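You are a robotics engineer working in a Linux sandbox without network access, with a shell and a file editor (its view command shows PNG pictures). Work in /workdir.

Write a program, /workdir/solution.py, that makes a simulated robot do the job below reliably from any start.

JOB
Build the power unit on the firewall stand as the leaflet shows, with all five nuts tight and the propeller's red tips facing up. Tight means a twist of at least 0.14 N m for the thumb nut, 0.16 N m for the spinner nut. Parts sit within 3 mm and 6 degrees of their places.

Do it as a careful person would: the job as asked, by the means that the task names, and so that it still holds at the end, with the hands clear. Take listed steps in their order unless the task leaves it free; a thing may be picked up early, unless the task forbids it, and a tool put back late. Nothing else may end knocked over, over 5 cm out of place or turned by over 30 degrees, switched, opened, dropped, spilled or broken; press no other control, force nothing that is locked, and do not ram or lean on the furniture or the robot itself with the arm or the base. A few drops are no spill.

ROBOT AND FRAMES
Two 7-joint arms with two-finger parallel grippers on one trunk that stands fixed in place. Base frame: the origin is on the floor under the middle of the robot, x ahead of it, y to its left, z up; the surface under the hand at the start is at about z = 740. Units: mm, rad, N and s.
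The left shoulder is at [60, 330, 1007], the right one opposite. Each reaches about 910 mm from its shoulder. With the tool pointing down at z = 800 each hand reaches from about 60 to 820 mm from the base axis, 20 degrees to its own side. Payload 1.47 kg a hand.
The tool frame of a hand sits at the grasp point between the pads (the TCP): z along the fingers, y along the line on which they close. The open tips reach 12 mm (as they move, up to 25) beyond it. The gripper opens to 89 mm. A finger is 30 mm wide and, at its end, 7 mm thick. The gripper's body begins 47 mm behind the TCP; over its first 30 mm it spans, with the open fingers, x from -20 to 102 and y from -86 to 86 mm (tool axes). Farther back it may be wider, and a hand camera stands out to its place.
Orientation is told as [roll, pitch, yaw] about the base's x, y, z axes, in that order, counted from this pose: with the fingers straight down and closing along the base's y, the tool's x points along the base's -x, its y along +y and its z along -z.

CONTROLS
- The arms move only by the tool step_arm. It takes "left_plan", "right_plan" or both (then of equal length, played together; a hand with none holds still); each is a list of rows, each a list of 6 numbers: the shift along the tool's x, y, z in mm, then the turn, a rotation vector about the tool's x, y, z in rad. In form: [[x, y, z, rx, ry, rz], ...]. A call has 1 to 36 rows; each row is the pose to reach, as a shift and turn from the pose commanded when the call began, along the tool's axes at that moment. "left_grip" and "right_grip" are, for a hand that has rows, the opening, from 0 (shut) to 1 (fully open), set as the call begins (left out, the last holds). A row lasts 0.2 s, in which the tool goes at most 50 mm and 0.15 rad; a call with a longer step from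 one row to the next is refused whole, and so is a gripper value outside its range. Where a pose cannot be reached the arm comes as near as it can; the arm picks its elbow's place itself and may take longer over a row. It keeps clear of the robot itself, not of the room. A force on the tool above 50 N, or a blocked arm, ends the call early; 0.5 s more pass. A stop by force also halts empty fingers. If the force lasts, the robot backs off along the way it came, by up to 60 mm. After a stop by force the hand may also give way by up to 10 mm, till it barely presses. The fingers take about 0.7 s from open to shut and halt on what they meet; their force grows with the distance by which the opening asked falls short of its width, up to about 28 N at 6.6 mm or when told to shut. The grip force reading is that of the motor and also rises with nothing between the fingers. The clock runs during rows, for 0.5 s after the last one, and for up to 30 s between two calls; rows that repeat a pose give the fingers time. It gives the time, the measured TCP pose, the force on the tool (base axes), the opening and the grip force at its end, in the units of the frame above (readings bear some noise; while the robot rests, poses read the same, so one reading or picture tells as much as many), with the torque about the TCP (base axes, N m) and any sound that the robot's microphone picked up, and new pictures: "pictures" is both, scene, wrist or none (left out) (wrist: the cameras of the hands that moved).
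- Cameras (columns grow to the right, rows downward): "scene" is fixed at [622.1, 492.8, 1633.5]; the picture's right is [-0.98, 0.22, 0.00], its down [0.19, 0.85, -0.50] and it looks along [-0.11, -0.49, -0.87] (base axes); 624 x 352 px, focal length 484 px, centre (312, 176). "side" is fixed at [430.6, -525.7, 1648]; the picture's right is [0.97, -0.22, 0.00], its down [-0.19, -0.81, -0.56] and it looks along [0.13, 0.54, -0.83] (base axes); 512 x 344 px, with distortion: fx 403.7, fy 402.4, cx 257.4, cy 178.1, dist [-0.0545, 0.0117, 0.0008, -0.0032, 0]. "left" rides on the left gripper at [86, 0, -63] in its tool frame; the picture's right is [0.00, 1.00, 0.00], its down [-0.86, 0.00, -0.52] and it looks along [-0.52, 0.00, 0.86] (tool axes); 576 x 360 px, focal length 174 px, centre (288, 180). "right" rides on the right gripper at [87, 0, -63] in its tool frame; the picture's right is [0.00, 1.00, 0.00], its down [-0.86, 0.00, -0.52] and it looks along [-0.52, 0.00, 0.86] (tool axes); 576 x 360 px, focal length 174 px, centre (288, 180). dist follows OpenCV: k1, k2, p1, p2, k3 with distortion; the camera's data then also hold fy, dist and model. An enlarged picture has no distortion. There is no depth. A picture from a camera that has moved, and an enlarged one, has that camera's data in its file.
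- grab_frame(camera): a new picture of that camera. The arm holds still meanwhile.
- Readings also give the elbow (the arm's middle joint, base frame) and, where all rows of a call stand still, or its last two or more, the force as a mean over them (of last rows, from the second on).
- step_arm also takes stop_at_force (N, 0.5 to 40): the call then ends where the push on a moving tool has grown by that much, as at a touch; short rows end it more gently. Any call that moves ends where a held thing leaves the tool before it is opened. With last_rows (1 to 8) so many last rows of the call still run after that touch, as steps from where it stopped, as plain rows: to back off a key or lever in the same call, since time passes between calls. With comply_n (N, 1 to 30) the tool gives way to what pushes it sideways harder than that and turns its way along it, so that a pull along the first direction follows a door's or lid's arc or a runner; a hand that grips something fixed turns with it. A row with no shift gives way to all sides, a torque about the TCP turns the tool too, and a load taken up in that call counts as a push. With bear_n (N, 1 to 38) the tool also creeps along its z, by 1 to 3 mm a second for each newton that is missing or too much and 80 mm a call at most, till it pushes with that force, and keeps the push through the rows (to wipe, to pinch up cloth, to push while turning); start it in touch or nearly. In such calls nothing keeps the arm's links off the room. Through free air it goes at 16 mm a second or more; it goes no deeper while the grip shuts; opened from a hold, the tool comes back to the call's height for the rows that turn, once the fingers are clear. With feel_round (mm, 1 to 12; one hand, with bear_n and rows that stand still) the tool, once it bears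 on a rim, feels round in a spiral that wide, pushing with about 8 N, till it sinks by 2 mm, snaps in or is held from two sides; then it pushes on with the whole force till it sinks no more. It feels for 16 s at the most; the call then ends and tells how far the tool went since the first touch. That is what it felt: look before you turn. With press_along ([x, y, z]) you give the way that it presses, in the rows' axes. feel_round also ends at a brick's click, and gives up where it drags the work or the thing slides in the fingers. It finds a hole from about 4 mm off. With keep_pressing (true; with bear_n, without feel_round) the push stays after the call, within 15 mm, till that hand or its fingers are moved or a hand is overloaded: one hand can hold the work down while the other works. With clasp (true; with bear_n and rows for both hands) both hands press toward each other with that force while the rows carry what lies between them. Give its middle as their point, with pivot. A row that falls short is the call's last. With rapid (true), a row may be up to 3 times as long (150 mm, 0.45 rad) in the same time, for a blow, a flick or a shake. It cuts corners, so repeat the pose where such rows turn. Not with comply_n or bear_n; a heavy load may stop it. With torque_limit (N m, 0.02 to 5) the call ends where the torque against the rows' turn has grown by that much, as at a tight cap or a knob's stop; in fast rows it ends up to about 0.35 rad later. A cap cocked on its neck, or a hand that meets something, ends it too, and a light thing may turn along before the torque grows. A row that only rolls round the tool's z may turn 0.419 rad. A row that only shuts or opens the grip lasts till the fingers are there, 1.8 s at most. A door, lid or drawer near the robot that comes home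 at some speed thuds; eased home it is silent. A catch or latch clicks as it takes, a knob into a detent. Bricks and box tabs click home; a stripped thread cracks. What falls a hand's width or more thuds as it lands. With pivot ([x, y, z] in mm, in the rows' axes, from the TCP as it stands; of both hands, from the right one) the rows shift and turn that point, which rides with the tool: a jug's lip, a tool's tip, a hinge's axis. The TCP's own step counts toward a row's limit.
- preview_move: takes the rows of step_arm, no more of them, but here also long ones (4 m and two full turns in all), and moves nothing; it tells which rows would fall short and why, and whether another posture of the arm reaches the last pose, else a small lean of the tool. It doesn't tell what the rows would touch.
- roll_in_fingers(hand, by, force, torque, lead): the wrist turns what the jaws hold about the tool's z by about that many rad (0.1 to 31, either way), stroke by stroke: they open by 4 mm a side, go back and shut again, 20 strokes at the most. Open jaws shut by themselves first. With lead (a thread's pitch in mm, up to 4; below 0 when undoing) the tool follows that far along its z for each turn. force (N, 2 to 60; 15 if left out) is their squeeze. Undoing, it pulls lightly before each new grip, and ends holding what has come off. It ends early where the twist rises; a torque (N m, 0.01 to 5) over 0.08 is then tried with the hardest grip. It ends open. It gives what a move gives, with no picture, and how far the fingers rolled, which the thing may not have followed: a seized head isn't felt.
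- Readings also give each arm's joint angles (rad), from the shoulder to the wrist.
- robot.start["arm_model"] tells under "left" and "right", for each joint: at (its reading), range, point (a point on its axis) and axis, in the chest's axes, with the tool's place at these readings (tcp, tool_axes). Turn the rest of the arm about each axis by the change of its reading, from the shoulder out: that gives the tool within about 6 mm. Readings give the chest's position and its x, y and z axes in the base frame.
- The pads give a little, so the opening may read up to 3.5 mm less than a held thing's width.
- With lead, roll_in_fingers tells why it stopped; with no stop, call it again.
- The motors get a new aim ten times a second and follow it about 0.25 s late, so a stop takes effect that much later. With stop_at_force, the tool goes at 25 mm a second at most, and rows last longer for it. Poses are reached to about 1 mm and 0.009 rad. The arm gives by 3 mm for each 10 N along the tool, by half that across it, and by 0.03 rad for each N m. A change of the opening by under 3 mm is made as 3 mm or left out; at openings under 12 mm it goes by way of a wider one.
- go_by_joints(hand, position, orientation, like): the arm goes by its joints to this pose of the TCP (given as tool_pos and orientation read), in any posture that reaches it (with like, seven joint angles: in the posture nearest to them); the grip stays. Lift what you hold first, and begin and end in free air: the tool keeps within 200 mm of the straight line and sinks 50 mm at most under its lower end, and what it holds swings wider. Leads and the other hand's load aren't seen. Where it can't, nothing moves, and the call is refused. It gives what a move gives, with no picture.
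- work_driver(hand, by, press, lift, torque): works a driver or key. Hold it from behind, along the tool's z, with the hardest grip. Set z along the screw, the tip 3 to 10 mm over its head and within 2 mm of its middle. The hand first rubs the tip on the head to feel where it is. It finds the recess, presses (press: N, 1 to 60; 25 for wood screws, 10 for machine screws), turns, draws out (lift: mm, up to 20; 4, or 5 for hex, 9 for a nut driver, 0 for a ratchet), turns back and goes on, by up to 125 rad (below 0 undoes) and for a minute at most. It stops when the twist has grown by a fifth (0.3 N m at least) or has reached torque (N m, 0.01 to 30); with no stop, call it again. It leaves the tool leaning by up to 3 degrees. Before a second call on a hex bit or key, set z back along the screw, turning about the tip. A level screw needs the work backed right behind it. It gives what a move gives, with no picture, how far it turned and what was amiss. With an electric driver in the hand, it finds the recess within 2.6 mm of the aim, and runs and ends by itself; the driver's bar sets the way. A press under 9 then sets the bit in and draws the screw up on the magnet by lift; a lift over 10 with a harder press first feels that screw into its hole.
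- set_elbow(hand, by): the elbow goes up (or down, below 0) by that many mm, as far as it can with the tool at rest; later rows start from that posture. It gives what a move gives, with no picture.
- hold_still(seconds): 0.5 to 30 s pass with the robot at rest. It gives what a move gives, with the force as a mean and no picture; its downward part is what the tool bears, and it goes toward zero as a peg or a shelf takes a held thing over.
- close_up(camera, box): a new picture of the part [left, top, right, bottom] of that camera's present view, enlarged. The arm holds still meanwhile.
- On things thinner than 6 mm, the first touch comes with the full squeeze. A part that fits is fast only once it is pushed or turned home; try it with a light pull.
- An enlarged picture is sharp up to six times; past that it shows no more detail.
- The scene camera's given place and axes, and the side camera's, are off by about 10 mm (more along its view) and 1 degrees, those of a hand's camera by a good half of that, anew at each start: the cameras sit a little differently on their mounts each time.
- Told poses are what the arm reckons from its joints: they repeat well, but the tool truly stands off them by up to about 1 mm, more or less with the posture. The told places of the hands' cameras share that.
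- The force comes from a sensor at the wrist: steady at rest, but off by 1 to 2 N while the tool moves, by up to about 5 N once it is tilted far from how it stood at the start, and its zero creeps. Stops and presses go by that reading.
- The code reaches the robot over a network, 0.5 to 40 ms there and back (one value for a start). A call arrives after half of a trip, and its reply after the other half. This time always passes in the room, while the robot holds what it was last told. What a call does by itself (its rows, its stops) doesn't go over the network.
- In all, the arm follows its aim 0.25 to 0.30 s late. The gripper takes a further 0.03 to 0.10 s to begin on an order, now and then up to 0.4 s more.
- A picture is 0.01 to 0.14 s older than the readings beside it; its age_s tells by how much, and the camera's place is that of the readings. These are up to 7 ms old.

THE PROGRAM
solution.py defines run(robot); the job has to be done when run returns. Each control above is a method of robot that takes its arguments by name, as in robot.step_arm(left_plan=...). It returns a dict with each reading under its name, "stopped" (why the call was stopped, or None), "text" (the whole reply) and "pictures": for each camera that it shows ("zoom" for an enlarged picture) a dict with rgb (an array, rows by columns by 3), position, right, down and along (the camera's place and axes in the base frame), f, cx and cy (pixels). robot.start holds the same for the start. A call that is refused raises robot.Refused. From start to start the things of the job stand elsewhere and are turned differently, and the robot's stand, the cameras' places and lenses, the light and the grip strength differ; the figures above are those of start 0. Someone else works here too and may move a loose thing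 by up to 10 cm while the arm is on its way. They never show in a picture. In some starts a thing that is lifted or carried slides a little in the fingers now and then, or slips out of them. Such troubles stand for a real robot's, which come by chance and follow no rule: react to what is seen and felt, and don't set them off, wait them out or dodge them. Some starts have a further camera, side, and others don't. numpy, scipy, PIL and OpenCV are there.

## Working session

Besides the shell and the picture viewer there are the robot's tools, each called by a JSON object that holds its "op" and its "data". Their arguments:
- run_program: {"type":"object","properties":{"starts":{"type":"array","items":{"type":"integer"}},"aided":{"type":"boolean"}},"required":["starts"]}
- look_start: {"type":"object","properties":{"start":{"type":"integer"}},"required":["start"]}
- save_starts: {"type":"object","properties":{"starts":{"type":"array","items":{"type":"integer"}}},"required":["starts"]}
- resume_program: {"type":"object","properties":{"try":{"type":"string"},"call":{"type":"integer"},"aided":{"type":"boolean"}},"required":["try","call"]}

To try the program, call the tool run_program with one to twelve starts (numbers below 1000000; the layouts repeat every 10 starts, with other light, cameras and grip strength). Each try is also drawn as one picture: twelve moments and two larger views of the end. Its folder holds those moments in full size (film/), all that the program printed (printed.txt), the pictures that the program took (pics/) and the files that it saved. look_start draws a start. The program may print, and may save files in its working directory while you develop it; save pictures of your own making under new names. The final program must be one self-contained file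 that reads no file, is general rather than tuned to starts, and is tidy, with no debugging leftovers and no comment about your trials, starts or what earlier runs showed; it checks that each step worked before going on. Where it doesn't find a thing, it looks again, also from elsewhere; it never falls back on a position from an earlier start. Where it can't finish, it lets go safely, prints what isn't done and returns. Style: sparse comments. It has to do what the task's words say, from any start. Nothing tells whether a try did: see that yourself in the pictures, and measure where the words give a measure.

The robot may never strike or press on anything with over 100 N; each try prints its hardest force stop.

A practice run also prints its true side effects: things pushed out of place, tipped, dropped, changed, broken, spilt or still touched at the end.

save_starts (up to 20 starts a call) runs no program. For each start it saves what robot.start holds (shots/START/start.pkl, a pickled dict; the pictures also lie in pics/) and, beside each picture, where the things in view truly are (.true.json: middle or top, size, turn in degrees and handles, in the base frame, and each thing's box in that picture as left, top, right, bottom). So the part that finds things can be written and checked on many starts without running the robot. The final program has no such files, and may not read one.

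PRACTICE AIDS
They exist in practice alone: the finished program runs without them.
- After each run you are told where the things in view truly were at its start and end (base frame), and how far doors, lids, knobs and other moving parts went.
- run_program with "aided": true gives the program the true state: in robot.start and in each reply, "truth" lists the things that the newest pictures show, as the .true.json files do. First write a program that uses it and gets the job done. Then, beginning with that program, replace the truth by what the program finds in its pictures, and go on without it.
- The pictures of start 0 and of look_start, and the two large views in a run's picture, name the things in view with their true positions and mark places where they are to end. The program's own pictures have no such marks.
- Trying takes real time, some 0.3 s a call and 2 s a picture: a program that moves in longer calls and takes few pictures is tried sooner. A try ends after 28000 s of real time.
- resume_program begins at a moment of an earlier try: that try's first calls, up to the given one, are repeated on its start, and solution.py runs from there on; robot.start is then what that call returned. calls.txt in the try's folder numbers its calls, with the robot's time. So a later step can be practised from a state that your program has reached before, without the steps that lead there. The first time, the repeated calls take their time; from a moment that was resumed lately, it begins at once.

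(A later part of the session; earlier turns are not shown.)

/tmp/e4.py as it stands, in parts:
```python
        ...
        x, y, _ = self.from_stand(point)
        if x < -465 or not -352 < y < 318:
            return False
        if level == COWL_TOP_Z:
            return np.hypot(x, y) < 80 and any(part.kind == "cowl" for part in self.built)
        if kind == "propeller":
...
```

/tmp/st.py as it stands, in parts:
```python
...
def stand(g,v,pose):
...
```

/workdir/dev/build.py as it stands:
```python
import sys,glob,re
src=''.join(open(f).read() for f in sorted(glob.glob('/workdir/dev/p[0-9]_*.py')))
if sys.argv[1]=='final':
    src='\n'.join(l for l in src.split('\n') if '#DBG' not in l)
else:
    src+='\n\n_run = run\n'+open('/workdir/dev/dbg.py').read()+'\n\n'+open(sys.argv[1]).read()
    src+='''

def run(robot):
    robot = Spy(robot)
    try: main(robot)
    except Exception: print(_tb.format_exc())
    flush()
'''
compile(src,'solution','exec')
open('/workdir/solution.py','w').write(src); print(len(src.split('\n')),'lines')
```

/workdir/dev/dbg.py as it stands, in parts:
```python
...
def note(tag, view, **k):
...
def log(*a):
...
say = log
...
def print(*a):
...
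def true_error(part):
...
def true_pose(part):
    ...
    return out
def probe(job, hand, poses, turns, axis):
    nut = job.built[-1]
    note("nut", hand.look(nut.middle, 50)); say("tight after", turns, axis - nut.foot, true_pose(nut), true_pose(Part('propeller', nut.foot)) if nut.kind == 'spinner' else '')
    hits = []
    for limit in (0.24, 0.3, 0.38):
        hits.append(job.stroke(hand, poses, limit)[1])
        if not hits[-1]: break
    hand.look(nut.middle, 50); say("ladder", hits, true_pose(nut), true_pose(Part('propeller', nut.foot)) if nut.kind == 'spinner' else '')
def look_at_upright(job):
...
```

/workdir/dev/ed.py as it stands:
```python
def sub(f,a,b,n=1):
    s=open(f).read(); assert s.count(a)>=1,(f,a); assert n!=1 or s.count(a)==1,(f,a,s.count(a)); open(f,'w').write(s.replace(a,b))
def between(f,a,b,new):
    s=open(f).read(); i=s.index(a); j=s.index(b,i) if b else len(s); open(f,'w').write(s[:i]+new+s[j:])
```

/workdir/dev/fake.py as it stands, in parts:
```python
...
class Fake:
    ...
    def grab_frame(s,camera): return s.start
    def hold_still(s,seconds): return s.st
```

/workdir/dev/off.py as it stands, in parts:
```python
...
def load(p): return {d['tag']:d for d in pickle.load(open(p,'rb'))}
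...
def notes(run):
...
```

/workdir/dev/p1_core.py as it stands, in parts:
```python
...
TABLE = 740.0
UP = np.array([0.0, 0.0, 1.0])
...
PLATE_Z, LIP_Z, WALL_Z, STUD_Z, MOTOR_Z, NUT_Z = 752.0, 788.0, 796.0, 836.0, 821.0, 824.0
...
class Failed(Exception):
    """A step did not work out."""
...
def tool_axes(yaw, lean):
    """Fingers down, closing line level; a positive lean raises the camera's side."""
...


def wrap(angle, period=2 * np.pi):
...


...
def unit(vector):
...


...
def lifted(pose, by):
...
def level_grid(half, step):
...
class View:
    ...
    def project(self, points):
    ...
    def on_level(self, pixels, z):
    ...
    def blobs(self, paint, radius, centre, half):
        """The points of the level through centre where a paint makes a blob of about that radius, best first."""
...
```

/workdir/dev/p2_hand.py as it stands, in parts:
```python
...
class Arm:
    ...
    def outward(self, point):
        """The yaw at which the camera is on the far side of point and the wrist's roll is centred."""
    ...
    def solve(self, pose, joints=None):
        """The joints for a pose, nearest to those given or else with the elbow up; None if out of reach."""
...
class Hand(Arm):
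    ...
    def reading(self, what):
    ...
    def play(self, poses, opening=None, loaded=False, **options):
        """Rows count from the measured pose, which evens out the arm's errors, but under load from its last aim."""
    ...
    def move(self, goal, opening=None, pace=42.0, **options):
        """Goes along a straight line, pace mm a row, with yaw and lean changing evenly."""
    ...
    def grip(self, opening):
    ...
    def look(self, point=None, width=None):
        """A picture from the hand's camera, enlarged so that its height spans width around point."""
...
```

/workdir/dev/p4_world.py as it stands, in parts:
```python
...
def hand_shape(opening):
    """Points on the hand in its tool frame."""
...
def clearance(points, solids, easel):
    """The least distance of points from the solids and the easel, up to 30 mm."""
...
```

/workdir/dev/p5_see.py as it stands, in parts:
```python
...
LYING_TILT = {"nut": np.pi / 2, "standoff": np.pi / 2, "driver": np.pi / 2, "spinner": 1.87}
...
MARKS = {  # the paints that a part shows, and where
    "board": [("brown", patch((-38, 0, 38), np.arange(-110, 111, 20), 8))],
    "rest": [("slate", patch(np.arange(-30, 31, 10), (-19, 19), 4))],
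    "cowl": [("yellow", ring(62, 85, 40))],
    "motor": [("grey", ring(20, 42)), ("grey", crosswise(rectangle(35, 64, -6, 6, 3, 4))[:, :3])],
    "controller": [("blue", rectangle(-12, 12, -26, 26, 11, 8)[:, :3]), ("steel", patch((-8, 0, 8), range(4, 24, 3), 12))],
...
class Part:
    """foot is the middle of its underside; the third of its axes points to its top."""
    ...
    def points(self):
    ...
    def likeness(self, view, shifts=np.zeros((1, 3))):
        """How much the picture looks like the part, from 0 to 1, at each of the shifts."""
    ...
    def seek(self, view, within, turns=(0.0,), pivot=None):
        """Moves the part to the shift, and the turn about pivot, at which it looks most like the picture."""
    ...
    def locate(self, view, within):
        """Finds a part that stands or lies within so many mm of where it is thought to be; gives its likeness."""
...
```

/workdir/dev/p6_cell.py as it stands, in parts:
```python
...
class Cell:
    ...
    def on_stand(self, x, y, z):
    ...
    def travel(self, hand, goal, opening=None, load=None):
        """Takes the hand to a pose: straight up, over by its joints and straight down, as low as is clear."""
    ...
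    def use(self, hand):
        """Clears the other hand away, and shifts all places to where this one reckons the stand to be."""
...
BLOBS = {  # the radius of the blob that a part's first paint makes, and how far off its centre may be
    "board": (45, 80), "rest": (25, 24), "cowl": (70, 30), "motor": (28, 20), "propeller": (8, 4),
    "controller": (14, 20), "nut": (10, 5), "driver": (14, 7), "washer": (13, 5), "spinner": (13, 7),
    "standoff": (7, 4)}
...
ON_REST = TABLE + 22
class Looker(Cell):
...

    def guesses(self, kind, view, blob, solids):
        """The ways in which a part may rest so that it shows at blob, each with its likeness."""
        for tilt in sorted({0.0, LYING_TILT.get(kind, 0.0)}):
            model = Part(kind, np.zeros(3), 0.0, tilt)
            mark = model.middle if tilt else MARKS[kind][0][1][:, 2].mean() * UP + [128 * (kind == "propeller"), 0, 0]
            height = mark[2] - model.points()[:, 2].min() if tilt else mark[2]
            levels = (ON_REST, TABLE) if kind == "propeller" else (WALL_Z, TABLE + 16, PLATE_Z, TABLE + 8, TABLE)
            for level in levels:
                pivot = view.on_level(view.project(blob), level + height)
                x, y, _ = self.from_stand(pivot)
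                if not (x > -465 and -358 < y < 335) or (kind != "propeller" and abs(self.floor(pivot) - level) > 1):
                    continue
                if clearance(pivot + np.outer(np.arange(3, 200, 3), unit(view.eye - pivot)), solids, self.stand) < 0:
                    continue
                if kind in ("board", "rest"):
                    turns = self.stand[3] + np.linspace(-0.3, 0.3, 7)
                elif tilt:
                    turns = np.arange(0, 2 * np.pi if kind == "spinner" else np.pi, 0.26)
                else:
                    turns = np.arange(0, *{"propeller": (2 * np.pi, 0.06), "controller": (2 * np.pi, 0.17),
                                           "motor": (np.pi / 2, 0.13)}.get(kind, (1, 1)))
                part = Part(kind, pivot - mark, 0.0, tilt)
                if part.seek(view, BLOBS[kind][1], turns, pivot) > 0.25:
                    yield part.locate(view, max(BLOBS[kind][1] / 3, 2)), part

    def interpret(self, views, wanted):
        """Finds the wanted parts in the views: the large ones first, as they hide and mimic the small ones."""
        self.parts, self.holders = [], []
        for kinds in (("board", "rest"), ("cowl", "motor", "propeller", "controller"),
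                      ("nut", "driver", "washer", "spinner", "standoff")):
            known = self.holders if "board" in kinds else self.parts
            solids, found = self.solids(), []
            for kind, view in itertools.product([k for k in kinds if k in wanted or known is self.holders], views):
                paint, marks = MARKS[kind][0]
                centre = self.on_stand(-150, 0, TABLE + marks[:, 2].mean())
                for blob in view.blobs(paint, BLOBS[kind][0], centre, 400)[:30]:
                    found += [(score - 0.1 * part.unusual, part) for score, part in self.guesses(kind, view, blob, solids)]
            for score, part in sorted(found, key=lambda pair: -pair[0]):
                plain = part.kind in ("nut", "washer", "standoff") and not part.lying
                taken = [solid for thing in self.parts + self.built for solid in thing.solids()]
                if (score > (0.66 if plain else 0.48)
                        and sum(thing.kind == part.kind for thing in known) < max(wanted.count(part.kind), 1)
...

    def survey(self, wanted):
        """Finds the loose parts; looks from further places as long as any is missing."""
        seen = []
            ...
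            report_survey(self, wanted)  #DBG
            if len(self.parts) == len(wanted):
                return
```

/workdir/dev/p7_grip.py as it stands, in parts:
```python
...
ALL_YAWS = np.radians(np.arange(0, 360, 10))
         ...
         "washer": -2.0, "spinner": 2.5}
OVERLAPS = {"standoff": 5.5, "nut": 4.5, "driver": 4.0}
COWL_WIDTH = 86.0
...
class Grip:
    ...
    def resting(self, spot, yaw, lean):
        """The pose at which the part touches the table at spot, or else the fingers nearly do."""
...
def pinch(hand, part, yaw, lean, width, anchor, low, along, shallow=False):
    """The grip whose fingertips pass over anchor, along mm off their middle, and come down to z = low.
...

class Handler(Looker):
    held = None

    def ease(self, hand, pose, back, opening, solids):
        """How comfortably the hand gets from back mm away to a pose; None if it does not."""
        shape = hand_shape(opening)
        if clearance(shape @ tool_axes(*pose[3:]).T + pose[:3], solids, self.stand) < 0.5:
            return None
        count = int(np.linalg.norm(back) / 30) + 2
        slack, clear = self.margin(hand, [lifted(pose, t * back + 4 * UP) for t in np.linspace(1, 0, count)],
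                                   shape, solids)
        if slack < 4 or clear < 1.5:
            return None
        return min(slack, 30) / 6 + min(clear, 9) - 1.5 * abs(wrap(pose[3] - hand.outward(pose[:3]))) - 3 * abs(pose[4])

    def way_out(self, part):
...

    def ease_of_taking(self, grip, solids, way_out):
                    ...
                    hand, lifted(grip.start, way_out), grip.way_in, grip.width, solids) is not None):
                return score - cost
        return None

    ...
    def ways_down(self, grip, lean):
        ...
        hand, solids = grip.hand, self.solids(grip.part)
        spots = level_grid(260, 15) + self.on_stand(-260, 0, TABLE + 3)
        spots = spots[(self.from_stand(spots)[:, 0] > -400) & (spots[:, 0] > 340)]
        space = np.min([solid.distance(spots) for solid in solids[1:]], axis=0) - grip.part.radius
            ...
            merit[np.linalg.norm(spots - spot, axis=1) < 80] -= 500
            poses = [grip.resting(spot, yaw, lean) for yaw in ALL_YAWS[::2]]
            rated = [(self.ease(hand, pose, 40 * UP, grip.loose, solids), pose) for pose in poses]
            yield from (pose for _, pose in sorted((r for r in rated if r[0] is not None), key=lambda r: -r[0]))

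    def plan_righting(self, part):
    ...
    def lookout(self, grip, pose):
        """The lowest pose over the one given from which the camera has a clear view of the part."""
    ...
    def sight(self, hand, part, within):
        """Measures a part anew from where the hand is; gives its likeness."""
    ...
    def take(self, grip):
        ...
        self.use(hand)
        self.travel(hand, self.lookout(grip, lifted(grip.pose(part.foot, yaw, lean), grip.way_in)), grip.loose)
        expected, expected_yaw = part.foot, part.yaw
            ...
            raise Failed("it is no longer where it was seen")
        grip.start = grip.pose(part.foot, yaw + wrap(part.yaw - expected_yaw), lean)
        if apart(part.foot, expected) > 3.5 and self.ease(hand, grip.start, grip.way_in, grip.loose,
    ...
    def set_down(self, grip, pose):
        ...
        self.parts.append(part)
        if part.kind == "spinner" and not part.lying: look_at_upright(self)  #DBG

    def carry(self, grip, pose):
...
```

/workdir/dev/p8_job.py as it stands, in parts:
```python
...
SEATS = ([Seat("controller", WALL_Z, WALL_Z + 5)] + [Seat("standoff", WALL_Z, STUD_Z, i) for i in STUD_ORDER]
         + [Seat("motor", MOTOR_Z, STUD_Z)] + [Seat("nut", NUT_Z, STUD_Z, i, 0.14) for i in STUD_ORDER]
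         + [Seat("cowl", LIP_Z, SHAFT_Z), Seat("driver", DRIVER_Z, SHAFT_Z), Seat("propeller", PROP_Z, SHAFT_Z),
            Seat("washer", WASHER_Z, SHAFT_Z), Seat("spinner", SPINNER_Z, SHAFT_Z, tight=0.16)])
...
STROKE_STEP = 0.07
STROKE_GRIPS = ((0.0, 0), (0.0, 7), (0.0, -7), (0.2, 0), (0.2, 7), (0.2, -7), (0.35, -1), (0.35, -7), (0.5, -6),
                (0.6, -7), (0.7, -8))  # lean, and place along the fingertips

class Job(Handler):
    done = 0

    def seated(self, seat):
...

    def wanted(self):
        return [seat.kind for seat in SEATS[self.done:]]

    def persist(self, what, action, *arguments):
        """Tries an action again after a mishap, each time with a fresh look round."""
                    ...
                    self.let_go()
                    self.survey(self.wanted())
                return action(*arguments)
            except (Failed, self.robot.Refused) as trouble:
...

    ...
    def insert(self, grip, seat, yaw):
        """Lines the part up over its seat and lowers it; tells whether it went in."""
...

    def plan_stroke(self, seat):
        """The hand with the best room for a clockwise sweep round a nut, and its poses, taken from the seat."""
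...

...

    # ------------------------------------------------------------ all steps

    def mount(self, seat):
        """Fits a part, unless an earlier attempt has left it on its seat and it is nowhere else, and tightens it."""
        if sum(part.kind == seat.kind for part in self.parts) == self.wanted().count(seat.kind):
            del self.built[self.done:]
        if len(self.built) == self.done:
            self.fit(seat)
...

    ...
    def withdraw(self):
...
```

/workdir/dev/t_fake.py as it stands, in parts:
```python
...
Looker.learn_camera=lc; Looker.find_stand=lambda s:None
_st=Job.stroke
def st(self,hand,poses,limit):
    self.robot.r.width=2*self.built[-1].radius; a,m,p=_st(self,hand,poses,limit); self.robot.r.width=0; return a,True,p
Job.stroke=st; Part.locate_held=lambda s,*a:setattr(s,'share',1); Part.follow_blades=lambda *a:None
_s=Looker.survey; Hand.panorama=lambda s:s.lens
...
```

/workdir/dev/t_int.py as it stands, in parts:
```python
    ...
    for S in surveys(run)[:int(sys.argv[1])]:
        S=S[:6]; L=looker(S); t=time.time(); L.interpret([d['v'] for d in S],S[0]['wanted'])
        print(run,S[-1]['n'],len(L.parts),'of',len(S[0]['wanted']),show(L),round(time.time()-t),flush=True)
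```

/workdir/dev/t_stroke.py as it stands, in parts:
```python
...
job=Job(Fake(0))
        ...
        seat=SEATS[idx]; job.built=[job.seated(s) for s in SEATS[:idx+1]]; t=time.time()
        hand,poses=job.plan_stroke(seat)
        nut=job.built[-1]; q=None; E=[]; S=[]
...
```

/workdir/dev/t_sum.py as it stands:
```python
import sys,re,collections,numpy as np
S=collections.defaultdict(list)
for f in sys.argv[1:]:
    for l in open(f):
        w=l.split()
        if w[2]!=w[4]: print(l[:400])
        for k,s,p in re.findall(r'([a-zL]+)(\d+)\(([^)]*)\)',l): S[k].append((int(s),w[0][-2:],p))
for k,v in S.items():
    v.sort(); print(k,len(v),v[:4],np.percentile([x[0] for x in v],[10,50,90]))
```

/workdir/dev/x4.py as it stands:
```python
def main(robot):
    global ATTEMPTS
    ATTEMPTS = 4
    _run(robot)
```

```bash
cd /workdir/dev; sed -i 's/not -352 < y < 318/not -358 < y < 318/; s/return np.hypot(x, y) < 80 and any/return np.hypot(x, y) < 200 and any/' /tmp/e4.py; cat >> /tmp/e4.py <<'EOF'
sub(f,'''                plain = part.kind in ("nut", "washer", "standoff") and not part.lying
''','''                plain = part.kind in ("nut", "washer") or part.kind == "standoff" and not part.lying
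''')
f='/workdir/dev/p7_grip.py'
sub(f,'OVERLAPS = {"standoff": 5.5, "nut": 4.5, "driver": 4.0}','OVERLAPS = {"standoff": 5.5, "nut": 4.5, "driver": 4.0, "propeller": 6.0}')
sub(f,'''class Handler(Looker):
    held = None

''','''class Handler(Looker):
    def __init__(self, robot):
        super().__init__(robot)
        self.held, self.tried = None, {hand: np.zeros((0, 5)) for hand in self.hands}

    def remember(self, hand, pose):
        self.tried[hand] = np.vstack([self.tried[hand], pose])

    def repeats(self, hand, pose):
        """How often the hand has gripped in much the same way at the same place."""
        change = self.tried[hand] - pose
        change[:, 3] = wrap(change[:, 3])
        return np.all(np.abs(change) < [12, 12, 12, 0.5, 0.12], axis=1).sum()

''')
sub(f,'                return score - cost\n','                return score - cost - 4 * self.repeats(hand, grip.start)\n')
sub(f,'''            poses = [grip.resting(spot, yaw, lean) for yaw in ALL_YAWS[::2]]
            rated = [(self.ease(hand, pose, 40 * UP, grip.loose, solids), pose) for pose in poses]
''','''            poses = [grip.resting(spot, yaw, lean) for yaw in ALL_YAWS[::2]]
            rated = [(self.ease(hand, pose, 40 * UP, grip.loose, solids), pose) for pose in poses
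                     if clearance(span @ tool_axes(*pose[3:]).T + pose[:3], solids[1:], self.stand) > 15]
''')
sub(f,'''        spots = level_grid(260, 15) + self.on_stand(-260, 0, TABLE + 3)
''','''        span = grip.foot + np.outer(np.linspace(-140, 140, 29), grip.axes[:, 0]) * (grip.part.kind == "propeller")
        spots = level_grid(260, 15) + self.on_stand(-260, 0, TABLE + 3)
''')
between(f,'''        self.travel(hand, self.lookout(grip, lifted(grip.pose''','''        grip.start = grip.pose(part.foot, yaw + wrap''','''        self.remember(hand, grip.start)
        expected, expected_axes, expected_yaw = part.foot, part.axes, part.yaw
        for rise in (0, 50):
            over = lifted(grip.pose(expected, yaw, lean), grip.way_in + rise * UP)
            self.travel(hand, self.lookout(grip, over), grip.loose)
            score = self.sight(hand, part, 10)
            say("seen", part.kind, hand.name, grip.start, part.foot - expected, score, true_error(part))  #DBG
            if score > 0.4:
                break
            part.foot, part.axes = expected, expected_axes
        else:
            raise Failed("it is no longer where it was seen")
''')
f='/workdir/dev/p8_job.py'
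between(f,'STROKE_GRIPS = ','\n\nclass Job','''STROKE_GRIPS = (  # lean, and the place along the fingertips that keeps their lower corner next to the nut's axis
    (0.0, 0), (0.0, 7), (0.0, -7), (0.1, -7), (0.2, -8), (0.28, -9), (0.35, -10), (0.5, -11.5), (0.6, -12), (0.7, -12.5))
NUT_PLAY = 7.0
''')
sub(f,'''        return [seat.kind for seat in SEATS[self.done:]]
''','''        """The kinds of the parts that may still be loose."""
        return [seat.kind for i, seat in enumerate(SEATS) if i >= (len(self.built) if seat.tight else self.done)]
''')
between(f,'    def plan_stroke(self, seat):','    # ------------------------------------------------------------ all steps','''    def plan_stroke(self):
        """The hand with the best room for a clockwise sweep round the last nut, and its poses, taken from the nut.

        A sweep should span an eighth of a turn, the step at which the knurl settles between the fingers.
        """
        nut, best, plan = self.built[-1], 0.0, None
        solids, shape = self.solids(nut), hand_shape(2 * nut.radius + NUT_PLAY)
        low = nut.foot[2] + (1.6 if nut.kind == "nut" else 4)
        for hand, (lean, along) in itertools.product(self.hands, STROKE_GRIPS):
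            poses = [pinch(hand, nut, yaw, lean, 2 * nut.radius, nut.foot, low, along)[0].start
                     for yaw in hand.outward(nut.foot) + np.arange(2.8, -2.8, -STROKE_STEP)]
            rooms, joints = [], None
            for pose in poses:
                joints = hand.solve(lifted(pose, 3 * UP), joints)
                slack, clear = (0, 0) if joints is None else self.room(hand, joints, shape, solids)
                rooms.append(min(slack / 2, clear, 4.4) + 0.001 * min(slack, 2 * clear + 40))
            for first in range(len(poses) - 9):
                trust = (1 - 0.3 * lean - 0.005 * abs(along)) * 0.7 ** self.repeats(hand, poses[first])
                for count in range(9, min(32, len(poses) - first + 1), 2):
                    room = min(rooms[first:first + count])
                    merit = trust * count / (count + 9) * max(room - 1, 0) ** 0.5 * (1 if count > 12 else 0.5)
                    if merit > best:
                        best, plan = merit, (hand, [lifted(pose, -nut.foot) for pose in poses[first:first + count]])
                        self.why = lean, along, count, room  #DBG
        if plan is None:
            raise Failed("there is no room to turn it")
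        return plan

    def unclasp(self, hand):
        """Opens the fingers round the last nut; gives the shift of the hand that would ease the nut's pull on them."""
        force = hand.force
        hand.grip(2 * self.built[-1].radius + NUT_PLAY)
        return 0.08 * hand.axes[:, 1] * ((force - hand.force) @ hand.axes[:, 1])

    def stroke(self, hand, poses, limit):
        """Shuts the fingers on the nut, turns till the twist is at limit, opens them and turns back.

        Gives the angle turned, whether the limit was met, and the shift that would centre the hand better.
        """
        hand.play(poses[:1] + poses[2::2] + poses[-1:], 0.0, loaded=True, torque_limit=limit)
        stopped, spread = hand.stopped or "", hand.opening - 2 * self.built[-1].radius
        angle = wrap(poses[0][3] - hand.pose[3])
        shift = self.unclasp(hand)
        log("  st", angle, limit, shift / 0.08, spread, hand.tcp - poses[min(max(round(angle / STROKE_STEP), 0), len(poses) - 1)][:3], hand.joints[2], stopped[:70])  #DBG
        if stopped and "torque" not in stopped:
            raise Failed("the hand was held up")
        if not -4.5 < spread < (10 if stopped else 2.5):
            raise Failed("the fingers came off it")
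        hand.play(poses[max(round(angle / STROKE_STEP) - 1, 0)::-2] + poses[:1] * 2, loaded=True)
        return angle, bool(stopped) and spread < 2.5, shift

    def tighten(self, hand, sweep, axis, twist):
        """Turns a nut till it resists three strokes in a row with more than twist, then as far as the fingers can."""
        centre, turns, resisted = axis, 0.0, 0
        while resisted < 3:
            if turns > 13:
                raise Failed("it does not get tight")
            poses = [lifted(pose, axis) for pose in sweep[:15 if resisted else None]]
            angle, met, shift = self.stroke(hand, poses, twist + (0.05 if turns < 9 else 0.01))
            turns, resisted = turns + angle / (2 * np.pi), (resisted + 1) * met
            axis = centre + np.clip(axis + shift * (not met) - centre, -2, 2)
        note_tight(self, hand, turns, axis)  #DBG
        with contextlib.suppress(Failed):
            for first in (0, 2):
                self.stroke(hand, [lifted(pose, axis) for pose in sweep[first:first + 15]], 0.5)
        return axis  #DBG

    def screw(self, seat):
        hand, sweep = self.plan_stroke()
        self.use(hand)
        nut = self.built[-1]
        start = lifted(sweep[0], nut.foot)
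        self.remember(hand, start)
        say("stroke", hand.name, start, self.why)  #DBG
        self.travel(hand, lifted(start, 25 * UP), 2 * nut.radius + NUT_PLAY)
        try:
            hand.move(start, pace=4, stop_at_force=6)
            if hand.tcp[2] > start[2] + 2:
                raise Failed("the fingers met something")
            hand.move(start)
            hand.grip(0.0)
            found = hand.opening > 2 * nut.radius - 4.5
            axis = nut.foot + self.unclasp(hand)
            if not found:
                self.built.pop()
                raise Failed("it is not on its thread")
            axis = (  #DBG
            self.tighten(hand, sweep, axis, seat.tight)
            ); probe(self, hand, sweep, axis, seat)  #DBG
        finally:
            hand.shift(25 * UP)

''')
between(f,'    def mount(self, seat):','        if len(self.built) == self.done:','''    def mount(self, seat):
        """Fits a part, unless an earlier attempt has left it on its seat, and tightens it."""
        if not seat.tight and sum(part.kind == seat.kind for part in self.parts) == self.wanted().count(seat.kind):
            del self.built[self.done:]
''')
f='/workdir/dev/dbg.py'
between(f,'def probe(','',r'''UNDO = True
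def note_tight(job, hand, turns, axis):
    nut = job.built[-1]
    hand.look(nut.middle, 50); say("tight after", turns, axis - nut.foot, true_pose(nut))
def probe(job, hand, sweep, axis, seat):
    nut = job.built[-1]
    note("nut", hand.look(nut.middle, 50)); say("snug", true_pose(nut), true_pose(Part('propeller', nut.foot)) if nut.kind == 'spinner' else '')
    if not UNDO: return
    P = [lifted(p, axis) for p in sweep[:15]]
    hand.play(P[2::2] + P[-1:], loaded=True); hand.play(P[-1:] * 2, loaded=True); zero = hand.reading("ft_torque")[2]
    hand.grip(0.0); T = []
    fine = [q for a, b in zip(P[::-1], P[-2::-1]) for q in ((a + b) / 2, b)]
    for q in fine:
        hand.play([q] * 2, loaded=True); T.append(zero - hand.reading("ft_torque")[2])
    job.unclasp(hand); hand.look(nut.middle, 50); say("undo", np.array(T), true_pose(nut))
    job.tighten(hand, sweep, axis, seat.tight)
    hand.look(nut.middle, 50); say("again", true_pose(nut), true_pose(Part('propeller', nut.foot)) if nut.kind == 'spinner' else '')
''')
sub('/workdir/dev/p7_grip.py','''        if part.kind == "spinner" and not part.lying: look_at_upright(self)  #DBG
''','')
sub('/workdir/dev/t_stroke.py','job.plan_stroke(seat)','job.plan_stroke()')
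EOF
python3 /tmp/e4.py; python3 build.py x4.py; export OMP_NUM_THREADS=1; (python3 t_stroke.py 0 > /tmp/a.txt &  python3 t_stroke.py 1 > /tmp/b.txt; wait); cat /tmp/a.txt /tmp/b.txt
```

```text
1826 lines
(690, 0) thumb nut on stud 1 left [  0.7  -12.5   15.     4.41] yaw 141.0 easel 30.0 slack 12 0.7
(690, 0) thumb nut on stud 4 right [  0.7 -12.5  17.    4.2] yaw -81.0 easel 30.0 slack 9 0.7
(690, 0) thumb nut on stud 2 left [ 0.    0.   29.    4.45] yaw 190.0 easel 30.0 slack 60 2.0
(690, 0) thumb nut on stud 3 right [ 0.    0.   29.    4.45] yaw -78.0 easel 30.0 slack 60 2.0
(690, 0) spinner nut left [ 0.2  -8.   31.    4.41] yaw 213.0 easel 30.0 slack 12 0.7
(740, 0) thumb nut on stud 1 left [  0.7  -12.5   13.     4.27] yaw 146.0 easel 30.0 slack 9 0.4
(740, 0) thumb nut on stud 4 right [  0.7  -12.5   13.     3.87] yaw -98.0 easel 30.0 slack 8 0.4
(740, 0) thumb nut on stud 2 left [ 0.    0.   29.    4.41] yaw 192.0 easel 30.0 slack 16 1.3
(740, 0) thumb nut on stud 3 right [ 0.    0.   29.    4.41] yaw -80.0 easel 30.0 slack 16 1.3
(740, 0) spinner nut left [  0.5  -11.5   29.     4.41] yaw 210.0 easel 30.0 slack 10 0.5
(690, -50) thumb nut on stud 1 right [ 0.28 -9.   17.    4.41] yaw -106.0 easel 30.0 slack 13 0.7
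(690, -50) thumb nut on stud 4 right [ 0.1  -7.   15.    4.41] yaw -169.0 easel 29.0 slack 11 1.0
(690, -50) thumb nut on stud 2 right [ 0.    0.   29.    4.44] yaw -167.0 easel 30.0 slack 44 2.0
(690, -50) thumb nut on stud 3 right [ 0.    0.   29.    4.45] yaw -78.0 easel 30.0 slack 80 1.6
(690, -50) spinner nut right [ 0.    0.   31.    4.37] yaw 4.0 easel 30.0 slack 10 1.0
(690, -150) thumb nut on stud 1 right [ 0.1  -7.   27.    4.41] yaw -85.0 easel 28.9 slack 12 1.0
(690, -150) thumb nut on stud 4 right [ 0.    0.   29.    4.43] yaw -168.0 easel 21.8 slack 28 1.1
(690, -150) thumb nut on stud 2 right [ 0.    0.   29.    4.45] yaw -167.0 easel 30.0 slack 86 1.5
(690, -150) thumb nut on stud 3 right [ 0.    0.   29.    4.45] yaw -79.0 easel 30.0 slack 110 1.4
(690, -150) spinner nut right [ 0.    0.   31.    4.44] yaw -12.0 easel 30.0 slack 42 0.9
```

```bash
cd /workdir/dev; export OMP_NUM_THREADS=1; (python3 t_int.py 1 ../runs/011_* > /tmp/a.txt &  (python3 t_int.py 1 ../runs/012_* > /tmp/b.txt); wait); python3 t_sum.py /tmp/a.txt /tmp/b.txt
```

```text
012_start59 79 14 of 15 boar88(524,-149,740) rest79(627,-430,740) cont88(518,16,740) prop87(626,-430,762) moto75(728,-324,740) nut94(511,-331,740) stan94(439,-165,740) wash94(500,-245,756) stan94(609,-355,740) nut93(474,80,740) nut92(589,91,740) stan91(637,-271,740) nut91(487,-103,748) stan91(386,-254,740) driv86(712,-484,740) spinL68(429,-337,758) 21

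boar 20 [(86, '53', '524,-50,740'), (86, '56', '576,1,740'), (87, '51', '518,-86,740'), (88, '48', '526,-49,740')] [86.9 89.  90.1]
rest 20 [(73, '42', '598,-274,740'), (75, '43', '627,-339,740'), (76, '58', '636,-351,740'), (77, '44', '555,-339,740')] [75.9 79.  82. ]
cont 20 [(81, '43', '439,121,740'), (81, '53', '439,121,740'), (86, '40', '532,209,740'), (86, '47', '570,127,740')] [85.5 88.  92. ]
prop 20 [(78, '43', '629,-339,762'), (80, '53', '631,-339,762'), (82, '48', '637,-351,762'), (83, '57', '632,-325,762')] [81.8 86.5 88.1]
moto 20 [(63, '50', '747,-180,740'), (73, '55', '669,-219,740'), (73, '56', '795,-151,740'), (74, '44', '669,-216,740')] [73.  76.  78.1]
cowl 19 [(50, '47', '704,212,740'), (56, '57', '705,214,740'), (62, '50', '693,184,740'), (63, '58', '694,142,740')] [60.8 71.  78. ]
nut 74 [(89, '41', '533,-69,748'), (89, '44', '764,-227,740'), (89, '54', '764,-226,740'), (90, '51', '534,-68,748')] [91. 93. 95.]
wash 20 [(93, '44', '507,-175,756'), (94, '40', '501,-98,756'), (94, '41', '498,-184,756'), (94, '42', '553,-95,756')] [94. 94. 96.]
stan 80 [(77, '47', '511,259,740'), (82, '55', '622,201,740'), (83, '47', '480,135,740'), (83, '55', '548,128,740')] [87. 92. 95.]
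nutL 6 [(83, '47', '511,97,750'), (84, '57', '511,96,750'), (86, '40', '549,128,750'), (87, '42', '637,66,750')] [83.5 86.5 88. ]
driv 20 [(76, '50', '500,-95,748'), (78, '47', '714,101,740'), (79, '58', '722,-379,740'), (81, '48', '724,-380,740')] [78.9 87.  89. ]
spinL 20 [(68, '51', '427,-170,758'), (68, '59', '429,-337,758'), (69, '41', '427,-170,758'), (70, '43', '448,-227,758')] [68.9 74.5 81. ]
```

```bash
cd /workdir/dev; export OMP_NUM_THREADS=1; (python3 t_int.py 2 ../runs/012_start5{7,8} > /tmp/a.txt &  python3 t_up.py 012_start5{1,3,4,5,8,9} > /tmp/b.txt; wait); cut -c1-200 /tmp/a.txt /tmp/b.txt; cat fake.py
```

```text
012_start57 79 15 of 15 boar89(531,-36,740) rest78(633,-325,740) cont92(571,126,740) prop83(632,-325,762) moto76(721,-216,740) cowl56(705,214,740) wash96(503,-129,756) stan95(423,52,740) stan94(480,13
012_start57 875 2 of 3 rest90(633,-325,740) boar87(532,-33,740) wash95(502,-129,756) spinL72(524,-248,758) 7
012_start58 79 15 of 15 boar90(526,-49,740) rest76(636,-351,740) cont88(539,130,740) prop84(635,-351,762) moto75(692,-228,740) cowl63(694,142,740) nut94(428,-22,740) wash94(501,-145,756) nut93(591,-19
012_start58 818 4 of 4 boar91(526,-49,740) rest80(636,-351,740) prop84(635,-351,762) wash95(501,-145,756) driv84(733,-381,740) spinL75(545,-252,758) 12
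012_start51 881 [367. -36. 740.] boar74(518,-87,740) spin57(368,-38,740) | at truth 0.64 [-0.1 -2.3 -0. ] [array([-0.,  1.])]
012_start51 887 [367. -36. 740.] boar80(518,-87,740) spin66(367,-37,740) | at truth 0.75 [-0.2  -1.37 -0.  ] [array([-2., -1.])]
012_start53 874 [384. -52. 740.] boar79(526,-46,740) spin68(386,-49,740) | at truth 0.79 [ 1.98  3.13 -0.  ] [array([-0.,  0.])]
012_start53 880 [384. -52. 740.] boar88(526,-46,740) spin68(386,-48,740) | at truth 0.78 [ 1.76  3.78 -0.  ] [array([-0.,  5.])]
012_start54 860 [399. -50. 740.] boar90(531,-78,740) rest75(558,-338,740) spin62(401,-49,740) | at truth 0.72 [2.1  0.94 0.  ] [array([2., 2.])]
012_start54 866 [399. -50. 740.] boar86(531,-78,740) spin58(401,-50,740) | at truth 0.68 [ 2.45 -0.06 -0.  ] [array([0., 2.])]
012_start55 821 [396. -54. 740.] boar84(535,-56,740) rest74(548,-318,740) spin58(397,-53,740) | at truth 0.66 [ 0.84  1.   -0.  ] [array([-1.,  4.])]
012_start55 827 [396. -54. 740.] boar87(534,-57,740) spin60(396,-53,740) | at truth 0.7 [ 0.45  0.75 -0.  ] [array([-3.,  2.])]
012_start58 973 [369. -36. 740.] boar75(525,-50,740) spin61(369,-37,740) | at truth 0.71 [ 0.35 -0.99 -0.  ] []
012_start58 979 [369. -36. 740.] boar84(525,-51,740) spin60(369,-37,740) | at truth 0.71 [ 0.03 -1.38 -0.  ] [array([-3.,  2.])]
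012_start59 753 [397. -19. 740.] boar81(526,-150,740) | at truth 0.74 [ 0.89  0.05 -0.  ] [array([-3.,  2.])]
012_start59 759 [397. -19. 740.] boar81(526,-149,740) spin67(398,-19,740) | at truth 0.77 [ 0.86  0.1  -0.  ] [array([-1.,  2.])]
# a kinematic stand-in for the robot, to shake out errors in the planning code

class Fake:
    class Refused(Exception): pass
    def __init__(s,n):
        s.start=pickle.load(open(f'/workdir/shots/{n}/start.pkl','rb')); s.st=dict(s.start); s.start['truth']=truth(n)
        s.arms={h:Arm(s.start,h) for h in('left','right')}
    def set(s,h,q):
        t,R,_,_=s.arms[h].frames(q); s.st=dict(s.st); s.st[h+'_tool_pos']=t; s.st[h+'_orientation']=Rotation.from_matrix(R@STRAIGHT_DOWN).as_euler('xyz'); s.st[h+'_joint angles']=q
    def go_by_joints(s,hand,position,orientation,like): s.set(hand,np.array(like)); return s.st
    def step_arm(s,**k):
        for h in s.arms:
            if h+'_plan' in k:
                q=np.array(s.st[h+'_joint angles']); t,R,_,_=s.arms[h].frames(q); assert len(k[h+'_plan'])<=36
                P=np.array([[0]*6]+k[h+'_plan']); assert max(np.linalg.norm(rotvec(rot(a[3:]).T@rot(b[3:]))) for a,b in zip(P,P[1:]))<.15 and np.linalg.norm(np.diff(P[:,:3],axis=0),axis=1).max()<50
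                for r in k[h+'_plan']:
                    A=R@rot(r[3:]); q2=s.arms[h].solve(np.r_[t+R@r[:3],bearing(A[:,1])-np.pi/2,np.arctan2(A[2,0],-A[2,2])],q)
                    if q2 is None: print('SHORT')
                    else: q=q2
                s.set(h,q)
                if h+'_grip' in k: s.st[h+'_opening']=max(89*k[h+'_grip'],getattr(s,'width',0))
        return s.st
    def close_up(s,camera,box): return dict(pictures=dict(zoom=s.start['pictures'][camera]))
    def grab_frame(s,camera): return s.start
    def hold_still(s,seconds): return s.st
```

```bash
cd /workdir/dev; cat > /tmp/e5.py <<'EOF'
import sys; sys.path.insert(0,'/workdir/dev')
from ed import *
f='/workdir/dev/p6_cell.py'
between(f,'    def guesses(self, kind, view, blob, solids):','    def survey(','''    def guesses(self, kind, view, blob, solids):
        """The ways in which a part may rest so that it shows at blob, each with its likeness."""
        levels = (WALL_Z, TABLE + 16, PLATE_Z, TABLE + 8, TABLE)
        for tilt in sorted({0.0, LYING_TILT.get(kind, 0.0)}):
            model = Part(kind, np.zeros(3), 0.0, tilt)
            mark = model.middle if tilt else MARKS[kind][0][1][:, 2].mean() * UP + [128 * (kind == "propeller"), 0, 0]
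            height = mark[2] - model.points()[:, 2].min() if tilt else mark[2]
            for level in (COWL_TOP_Z, ON_REST, TABLE) if kind == "propeller" else levels:
                pivot = view.on_level(view.project(blob), level + height)
                sight_line = pivot + np.outer(np.arange(3, 200, 3), unit(view.eye - pivot))
                if not self.bears(kind, pivot, level) or clearance(sight_line, solids, self.stand) < 0:
                    continue
                if kind in ("board", "rest"):
                    turns = self.stand[3] + np.linspace(-0.3, 0.3, 7)
                elif tilt:
                    turns = np.arange(0, 2 * np.pi if kind == "spinner" else np.pi, 0.26)
                else:
                    turns = np.arange(0, *{"propeller": (2 * np.pi, 0.06), "controller": (2 * np.pi, 0.17),
                                           "motor": (np.pi / 2, 0.13)}.get(kind, (1, 1)))
                part = Part(kind, pivot - mark, 0.0, tilt)
                if part.seek(view, BLOBS[kind][1], turns, pivot) > 0.25:
                    yield part.locate(view, max(BLOBS[kind][1] / 3, 2)) - 0.1 * part.unusual, part

    def candidates(self, kind, views):
        (paint, marks), solids = MARKS[kind][0], self.solids()
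        for view, level in itertools.product(views, (TABLE, COWL_TOP_Z) if kind == "propeller" else (TABLE,)):
            centre = self.on_stand(-150, 0, level + marks[:, 2].mean())
            for blob in view.blobs(paint, BLOBS[kind][0], centre, 400)[:40]:
                yield from self.guesses(kind, view, blob, solids)

    def interpret(self, views, wanted):
        """Finds the wanted parts in the views: the large ones first, as they hide and mimic the small ones."""
        self.parts, self.holders = [], []
        for kinds in (("board", "rest"), ("cowl", "motor", "propeller", "controller"),
                      ("nut", "driver", "washer", "spinner", "standoff")):
            known = self.holders if "board" in kinds else self.parts
            found = [guess for kind in kinds if kind in wanted or known is self.holders
                     for guess in self.candidates(kind, views)]
            for score, part in sorted(found, key=lambda guess: -guess[0]):
                plain = part.kind in ("nut", "washer") or part.kind == "standoff" and not part.lying
                taken = [solid for thing in self.parts + self.built for solid in thing.solids()]
                core = part.foot + np.outer(np.linspace(0.4, 1, 5), part.height * part.axes[:, 2])
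                if (score > (0.66 if plain else 0.48) and clearance(core, taken, self.stand) > 3
                        and sum(thing.kind == part.kind for thing in known) < max(wanted.count(part.kind), 1)):
                    known.append(part)
                    part.score = score  #DBG

''')
sub('/workdir/dev/t_int.py','S=S[:6]; ','S=S[:int(os.environ.get("NV",6))]; ')
EOF
python3 /tmp/e5.py;  export OMP_NUM_THREADS=1; (python3 t_int.py 3 ../runs/012_start5{7,0} > /tmp/a.txt &  NV=14 python3 t_int.py 3 ../runs/012_start5{7,0} > /tmp/b.txt; wait); cut -c1-460 /tmp/a.txt /tmp/b.txt
```

```text
012_start57 79 15 of 15 boar89(531,-36,740) rest78(633,-325,740) cont92(571,126,740) prop83(632,-325,762) moto76(721,-216,740) cowl56(705,214,740) wash96(503,-129,756) stan95(423,52,740) stan94(480,134,740) nut94(590,204,740) nut93(373,-8,740) nut92(602,-211,740) stan91(538,-53,748) stan90(512,258,740) driv87(715,100,740) nutL84(511,96,750) spinL73(524,-248,758) 27
012_start57 875 2 of 3 rest90(633,-325,740) boar87(532,-33,740) wash95(502,-129,756) spinL72(524,-248,758) 11
012_start57 963 2 of 3 rest91(633,-325,740) boar88(532,-33,740) wash95(502,-129,756) spinL72(523,-248,758) 10
012_start50 79 15 of 15 boar89(524,1,740) rest79(630,-275,740) cont87(532,212,740) prop85(629,-275,762) moto63(747,-180,740) cowl62(693,184,740) nut96(442,-109,740) wash94(500,-95,756) stan93(446,-149,740) nut93(361,-30,740) stan93(430,-51,740) nut93(390,132,740) stan91(589,-211,740) stan89(474,169,740) nutL87(549,131,750) spinL77(623,-164,758) driv64(739,-322,740) 25
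012_start50 248 11 of 11 boar90(524,1,740) rest80(629,-274,740) prop84(629,-274,762) cowl62(693,184,740) moto62(747,-180,740) nut97(442,-109,740) wash94(500,-95,756) nut92(360,-30,740) nut92(390,132,740) stan91(512,-186,740) nutL87(548,130,750) spinL77(623,-163,758) driv60(739,-322,740) 21
012_start50 468 8 of 9 boar91(525,2,740) rest82(630,-274,740) prop85(630,-274,762) cowl74(696,183,740) wash94(501,-94,756) nut94(361,-30,740) nut92(391,132,740) nutL86(549,131,750) spinL77(623,-163,758) driv62(740,-322,740) 16
012_start57 79 15 of 15 boar89(531,-36,740) rest78(633,-325,740) cont92(571,126,740) prop83(632,-325,762) moto76(721,-216,740) cowl56(705,214,740) wash96(503,-129,756) stan95(423,52,740) stan94(480,134,740) nut94(590,204,740) nut93(373,-8,740) nut92(602,-211,740) stan91(538,-53,748) stan90(512,258,740) driv87(715,100,740) nutL84(511,96,750) spinL73(524,-248,758) 26
012_start57 925 3 of 3 rest92(630,-325,740) boar87(530,-34,740) prop66(695,-96,876) wash95(501,-129,756) spinL71(523,-249,758) 31
012_start57 1013 3 of 3 rest91(631,-325,740) boar88(530,-34,740) prop69(695,-96,876) wash96(501,-129,756) spinL72(522,-249,758) 33
012_start50 129 15 of 15 boar89(525,2,740) rest81(629,-274,740) cont93(534,212,740) prop88(630,-274,762) cowl76(697,183,740) moto70(748,-178,740) wash98(501,-95,756) nut96(443,-108,740) nut95(391,132,740) stan93(447,-149,740) stan93(431,-50,740) nut93(362,-30,740) stan93(475,170,740) stan93(589,-211,740) nutL87(550,131,750) spinL77(624,-163,758) driv67(740,-322,740) 56
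012_start50 248 11 of 11 boar90(524,1,740) rest80(629,-274,740) prop84(629,-274,762) cowl62(693,184,740) moto62(747,-180,740) nut97(442,-109,740) wash94(500,-95,756) nut92(360,-30,740) nut92(390,132,740) stan91(512,-186,740) nutL87(548,130,750) spinL77(623,-163,758) driv60(739,-322,740) 19
012_start50 518 8 of 9 boar91(524,1,740) rest85(628,-274,740) prop88(629,-274,762) cowl74(695,183,740) wash98(500,-96,756) nut95(390,132,740) nut94(360,-30,740) nutL88(549,131,750) spinL80(623,-163,758) driv66(739,-322,740) 35
```

```bash
cd /workdir/dev; cat > /tmp/e6.py <<'EOF'
import sys; sys.path.insert(0,'/workdir/dev')
from ed import *
f='/workdir/dev/p6_cell.py'
sub(f,'''    def survey(self, wanted):
        """Finds the loose parts; looks from further places as long as any is missing."""''','''    def survey(self, wanted, thorough=False):
        """Finds the loose parts; looks from further places if any is missing."""''')
sub(f,'            if len(self.parts) == len(wanted):\n','            if len(self.parts) == len(wanted) and not thorough:\n')
sub('/workdir/dev/p8_job.py','''                    self.survey(self.wanted())
                return action''','''                    self.survey(self.wanted(), thorough=attempt > 1)
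                return action''')
between('/workdir/dev/t_fake.py','_st=Job.stroke','Part.locate_held','''_st=Job.stroke; _sc=Job.screw; UNDO=False
def st(self,hand,poses,limit):
    a,m,p=_st(self,hand,poses,limit); return a,True,p
def sc(self,seat):
    self.robot.r.width=2*self.built[-1].radius; _sc(self,seat); self.robot.r.width=0
Job.screw=sc; Job.stroke=st; ''')
EOF
python3 /tmp/e6.py; export OMP_NUM_THREADS=1; (python3 t_fake.py 0 2 4 > /tmp/a.txt 2>&1 & python3 t_fake.py 1 3 9 > /tmp/b.txt 2>&1; wait); grep -E "LAYOUT|time|Error|Stopped|built|SHORT" /tmp/a.txt /tmp/b.txt | sed -E 's/.*(LAYOUT.*|time [0-9]+|Stopped.*|The power.*|[A-Za-z]*Error.*)/\1/' | cut -c1-200
cat > mkres.py <<'EOF'
# usage: mkres.py RUN NBUILT DONE -> x_res.py
from off import *
run,nb,done=sys.argv[1],int(sys.argv[2]),int(sys.argv[3]); N=notes(run); s=int(run.split('start')[1])%10
H={d['hand']:d for d in N if d['tag']=='pano'}
st=pickle.load(open(f'/workdir/shots/{s}/start.pkl','rb'))
open('x_res.py','w').write(f'''
ARM_MODEL = {json.loads(json.dumps(st["arm_model"],default=lambda a:np.asarray(a).tolist()))!r}
STATE = { {h:dict(mount=d['mount'].tolist(),stand=d['stand'].tolist(),gains=d['gains'].tolist()) for h,d in H.items()}!r}
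def main(robot):
    global ATTEMPTS
    ATTEMPTS = 4
    pictures = {{h: robot.grab_frame(camera=h)["pictures"][h] for h in STATE}}
    robot.start = dict(robot.hold_still(seconds=0.5), arm_model=ARM_MODEL, pictures=pictures)
    job = Job(robot)
    for hand in job.hands:
        s = STATE[hand.name]; hand.mount, hand.stand, hand.lens.gains = (np.array(s[k]) for k in ("mount", "stand", "gains"))
    job.stand = job.hands[0].stand
    job.built = [job.seated(seat) for seat in SEATS[:{nb}]]; job.done = {done}
    job.survey(job.wanted())
    for seat in SEATS[job.done:]:
        job.persist(seat, job.mount, seat)
    print("built"); job.withdraw()
''')
EOF
python3 - <<'EOF'
import pickle
for s in (7,17):
    st=pickle.load(open(f'/workdir/shots/{s}/start.pkl','rb')); print(st['arm_model']['left']['at'],st['arm_model']['left']['tcp'],st['chest position'])
EOF
python3 mkres.py 012_start57 12 12; python3 build.py x_res.py; sed -n 835,836p ../runs/012_start57/calls.txt | cut -c1-200
```

```text
LAYOUT 0
The power unit is built and all five nuts are tight.
time 42
LAYOUT 2
The power unit is built and all five nuts are tight.
time 37
LAYOUT 4
The power unit is built and all five nuts are tight.
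time 39
LAYOUT 1
The power unit is built and all five nuts are tight.
time 55
LAYOUT 3
The power unit is built and all five nuts are tight.
time 68
LAYOUT 9
The power unit is built and all five nuts are tight.
time 33
[0.64019, -0.40335, -0.26494, 2.08898, -0.10332, 1.44409, -2.73284] [406.9, 220.0, 75.7] [0.0, 0.0, 1007.0]
[0.67684, -0.29234, -0.24574, 2.01184, -0.07086, 1.41407, -2.68833] [426.1, 180.9, 71.4] [0.2, -0.2, 1007.1]
1841 lines
835 1571.5 s go_by_joints
836 1572.6 s step_arm
```

{"op": "resume_program", "data": {"try": "012_start57", "call": 835, "aided": true}}

```text
start 57: the program ran to its end; ended at 2052 s after 311 calls; force stops 0; side effects: none; picture: runs/015_start57/film.png
truly, at the start (base frame, mm): speed controller middle [570.0, 126.0, 747.0], turned -171.0 degrees; standoff middle [511.0, 258.0, 752.0], turned 150.0 degrees; standoff middle [479.0, 135.0, 752.0], turned -65.0 degrees; standoff middle [423.0, 54.0, 752.0], turned -33.0 degrees; standoff middle [537.0, -51.0, 760.0], turned 27.0 degrees; outrunner motor middle [720.0, -215.0, 786.0], turned -27.0 degrees; round cowl middle [704.0, 217.0, 784.0], turned 90.0 degrees; propeller driver middle [714.0, 101.0, 745.0], turned 113.0 degrees; wooden propeller middle [632.0, -325.0, 768.0], turned -89.0 degrees; propeller washer middle [501.0, -128.0, 758.0], turned -93.0 degrees; thumb nut middle [589.0, 205.0, 746.0], turned -1.0 degrees; thumb nut middle [510.0, 97.0, 749.0], turned -1.0 degrees; thumb nut middle [601.0, -211.0, 746.0], turned -22.0 degrees; thumb nut middle [372.0, -7.0, 746.0], turned -63.0 degrees; spinner nut middle [523.0, -248.0, 752.0], turned 177.0 degrees; peg board middle [530.0, -34.0, 749.0], turned -93.0 degrees
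truly, at the end (base frame, mm): speed controller middle [691.0, -50.0, 803.0], turned -90.0 degrees; standoff middle [648.0, -92.0, 808.0], turned 121.0 degrees; standoff middle [733.0, -92.0, 808.0], turned -94.0 degrees; standoff middle [648.0, -8.0, 808.0], turned -22.0 degrees; standoff middle [733.0, -8.0, 808.0], turned 7.0 degrees; outrunner motor middle [690.0, -51.0, 867.0], turned 0.0 degrees; round cowl middle [689.0, -49.0, 832.0], turned 70.0 degrees; propeller driver middle [691.0, -51.0, 879.0], turned 103.0 degrees; wooden propeller middle [690.0, -50.0, 890.0], turned -88.0 degrees; propeller washer middle [690.0, -50.0, 898.0], turned -103.0 degrees; thumb nut middle [732.0, -92.0, 830.0], turned -92.0 degrees; thumb nut middle [648.0, -92.0, 830.0], turned -78.0 degrees; thumb nut middle [732.0, -8.0, 830.0], turned -8.0 degrees; thumb nut middle [648.0, -8.0, 830.0], turned -73.0 degrees; spinner nut middle [690.0, -51.0, 919.0], turned 36.0 degrees; main wheel middle [515.0, -411.0, 771.0], turned -90.0 degrees
[308] built
```

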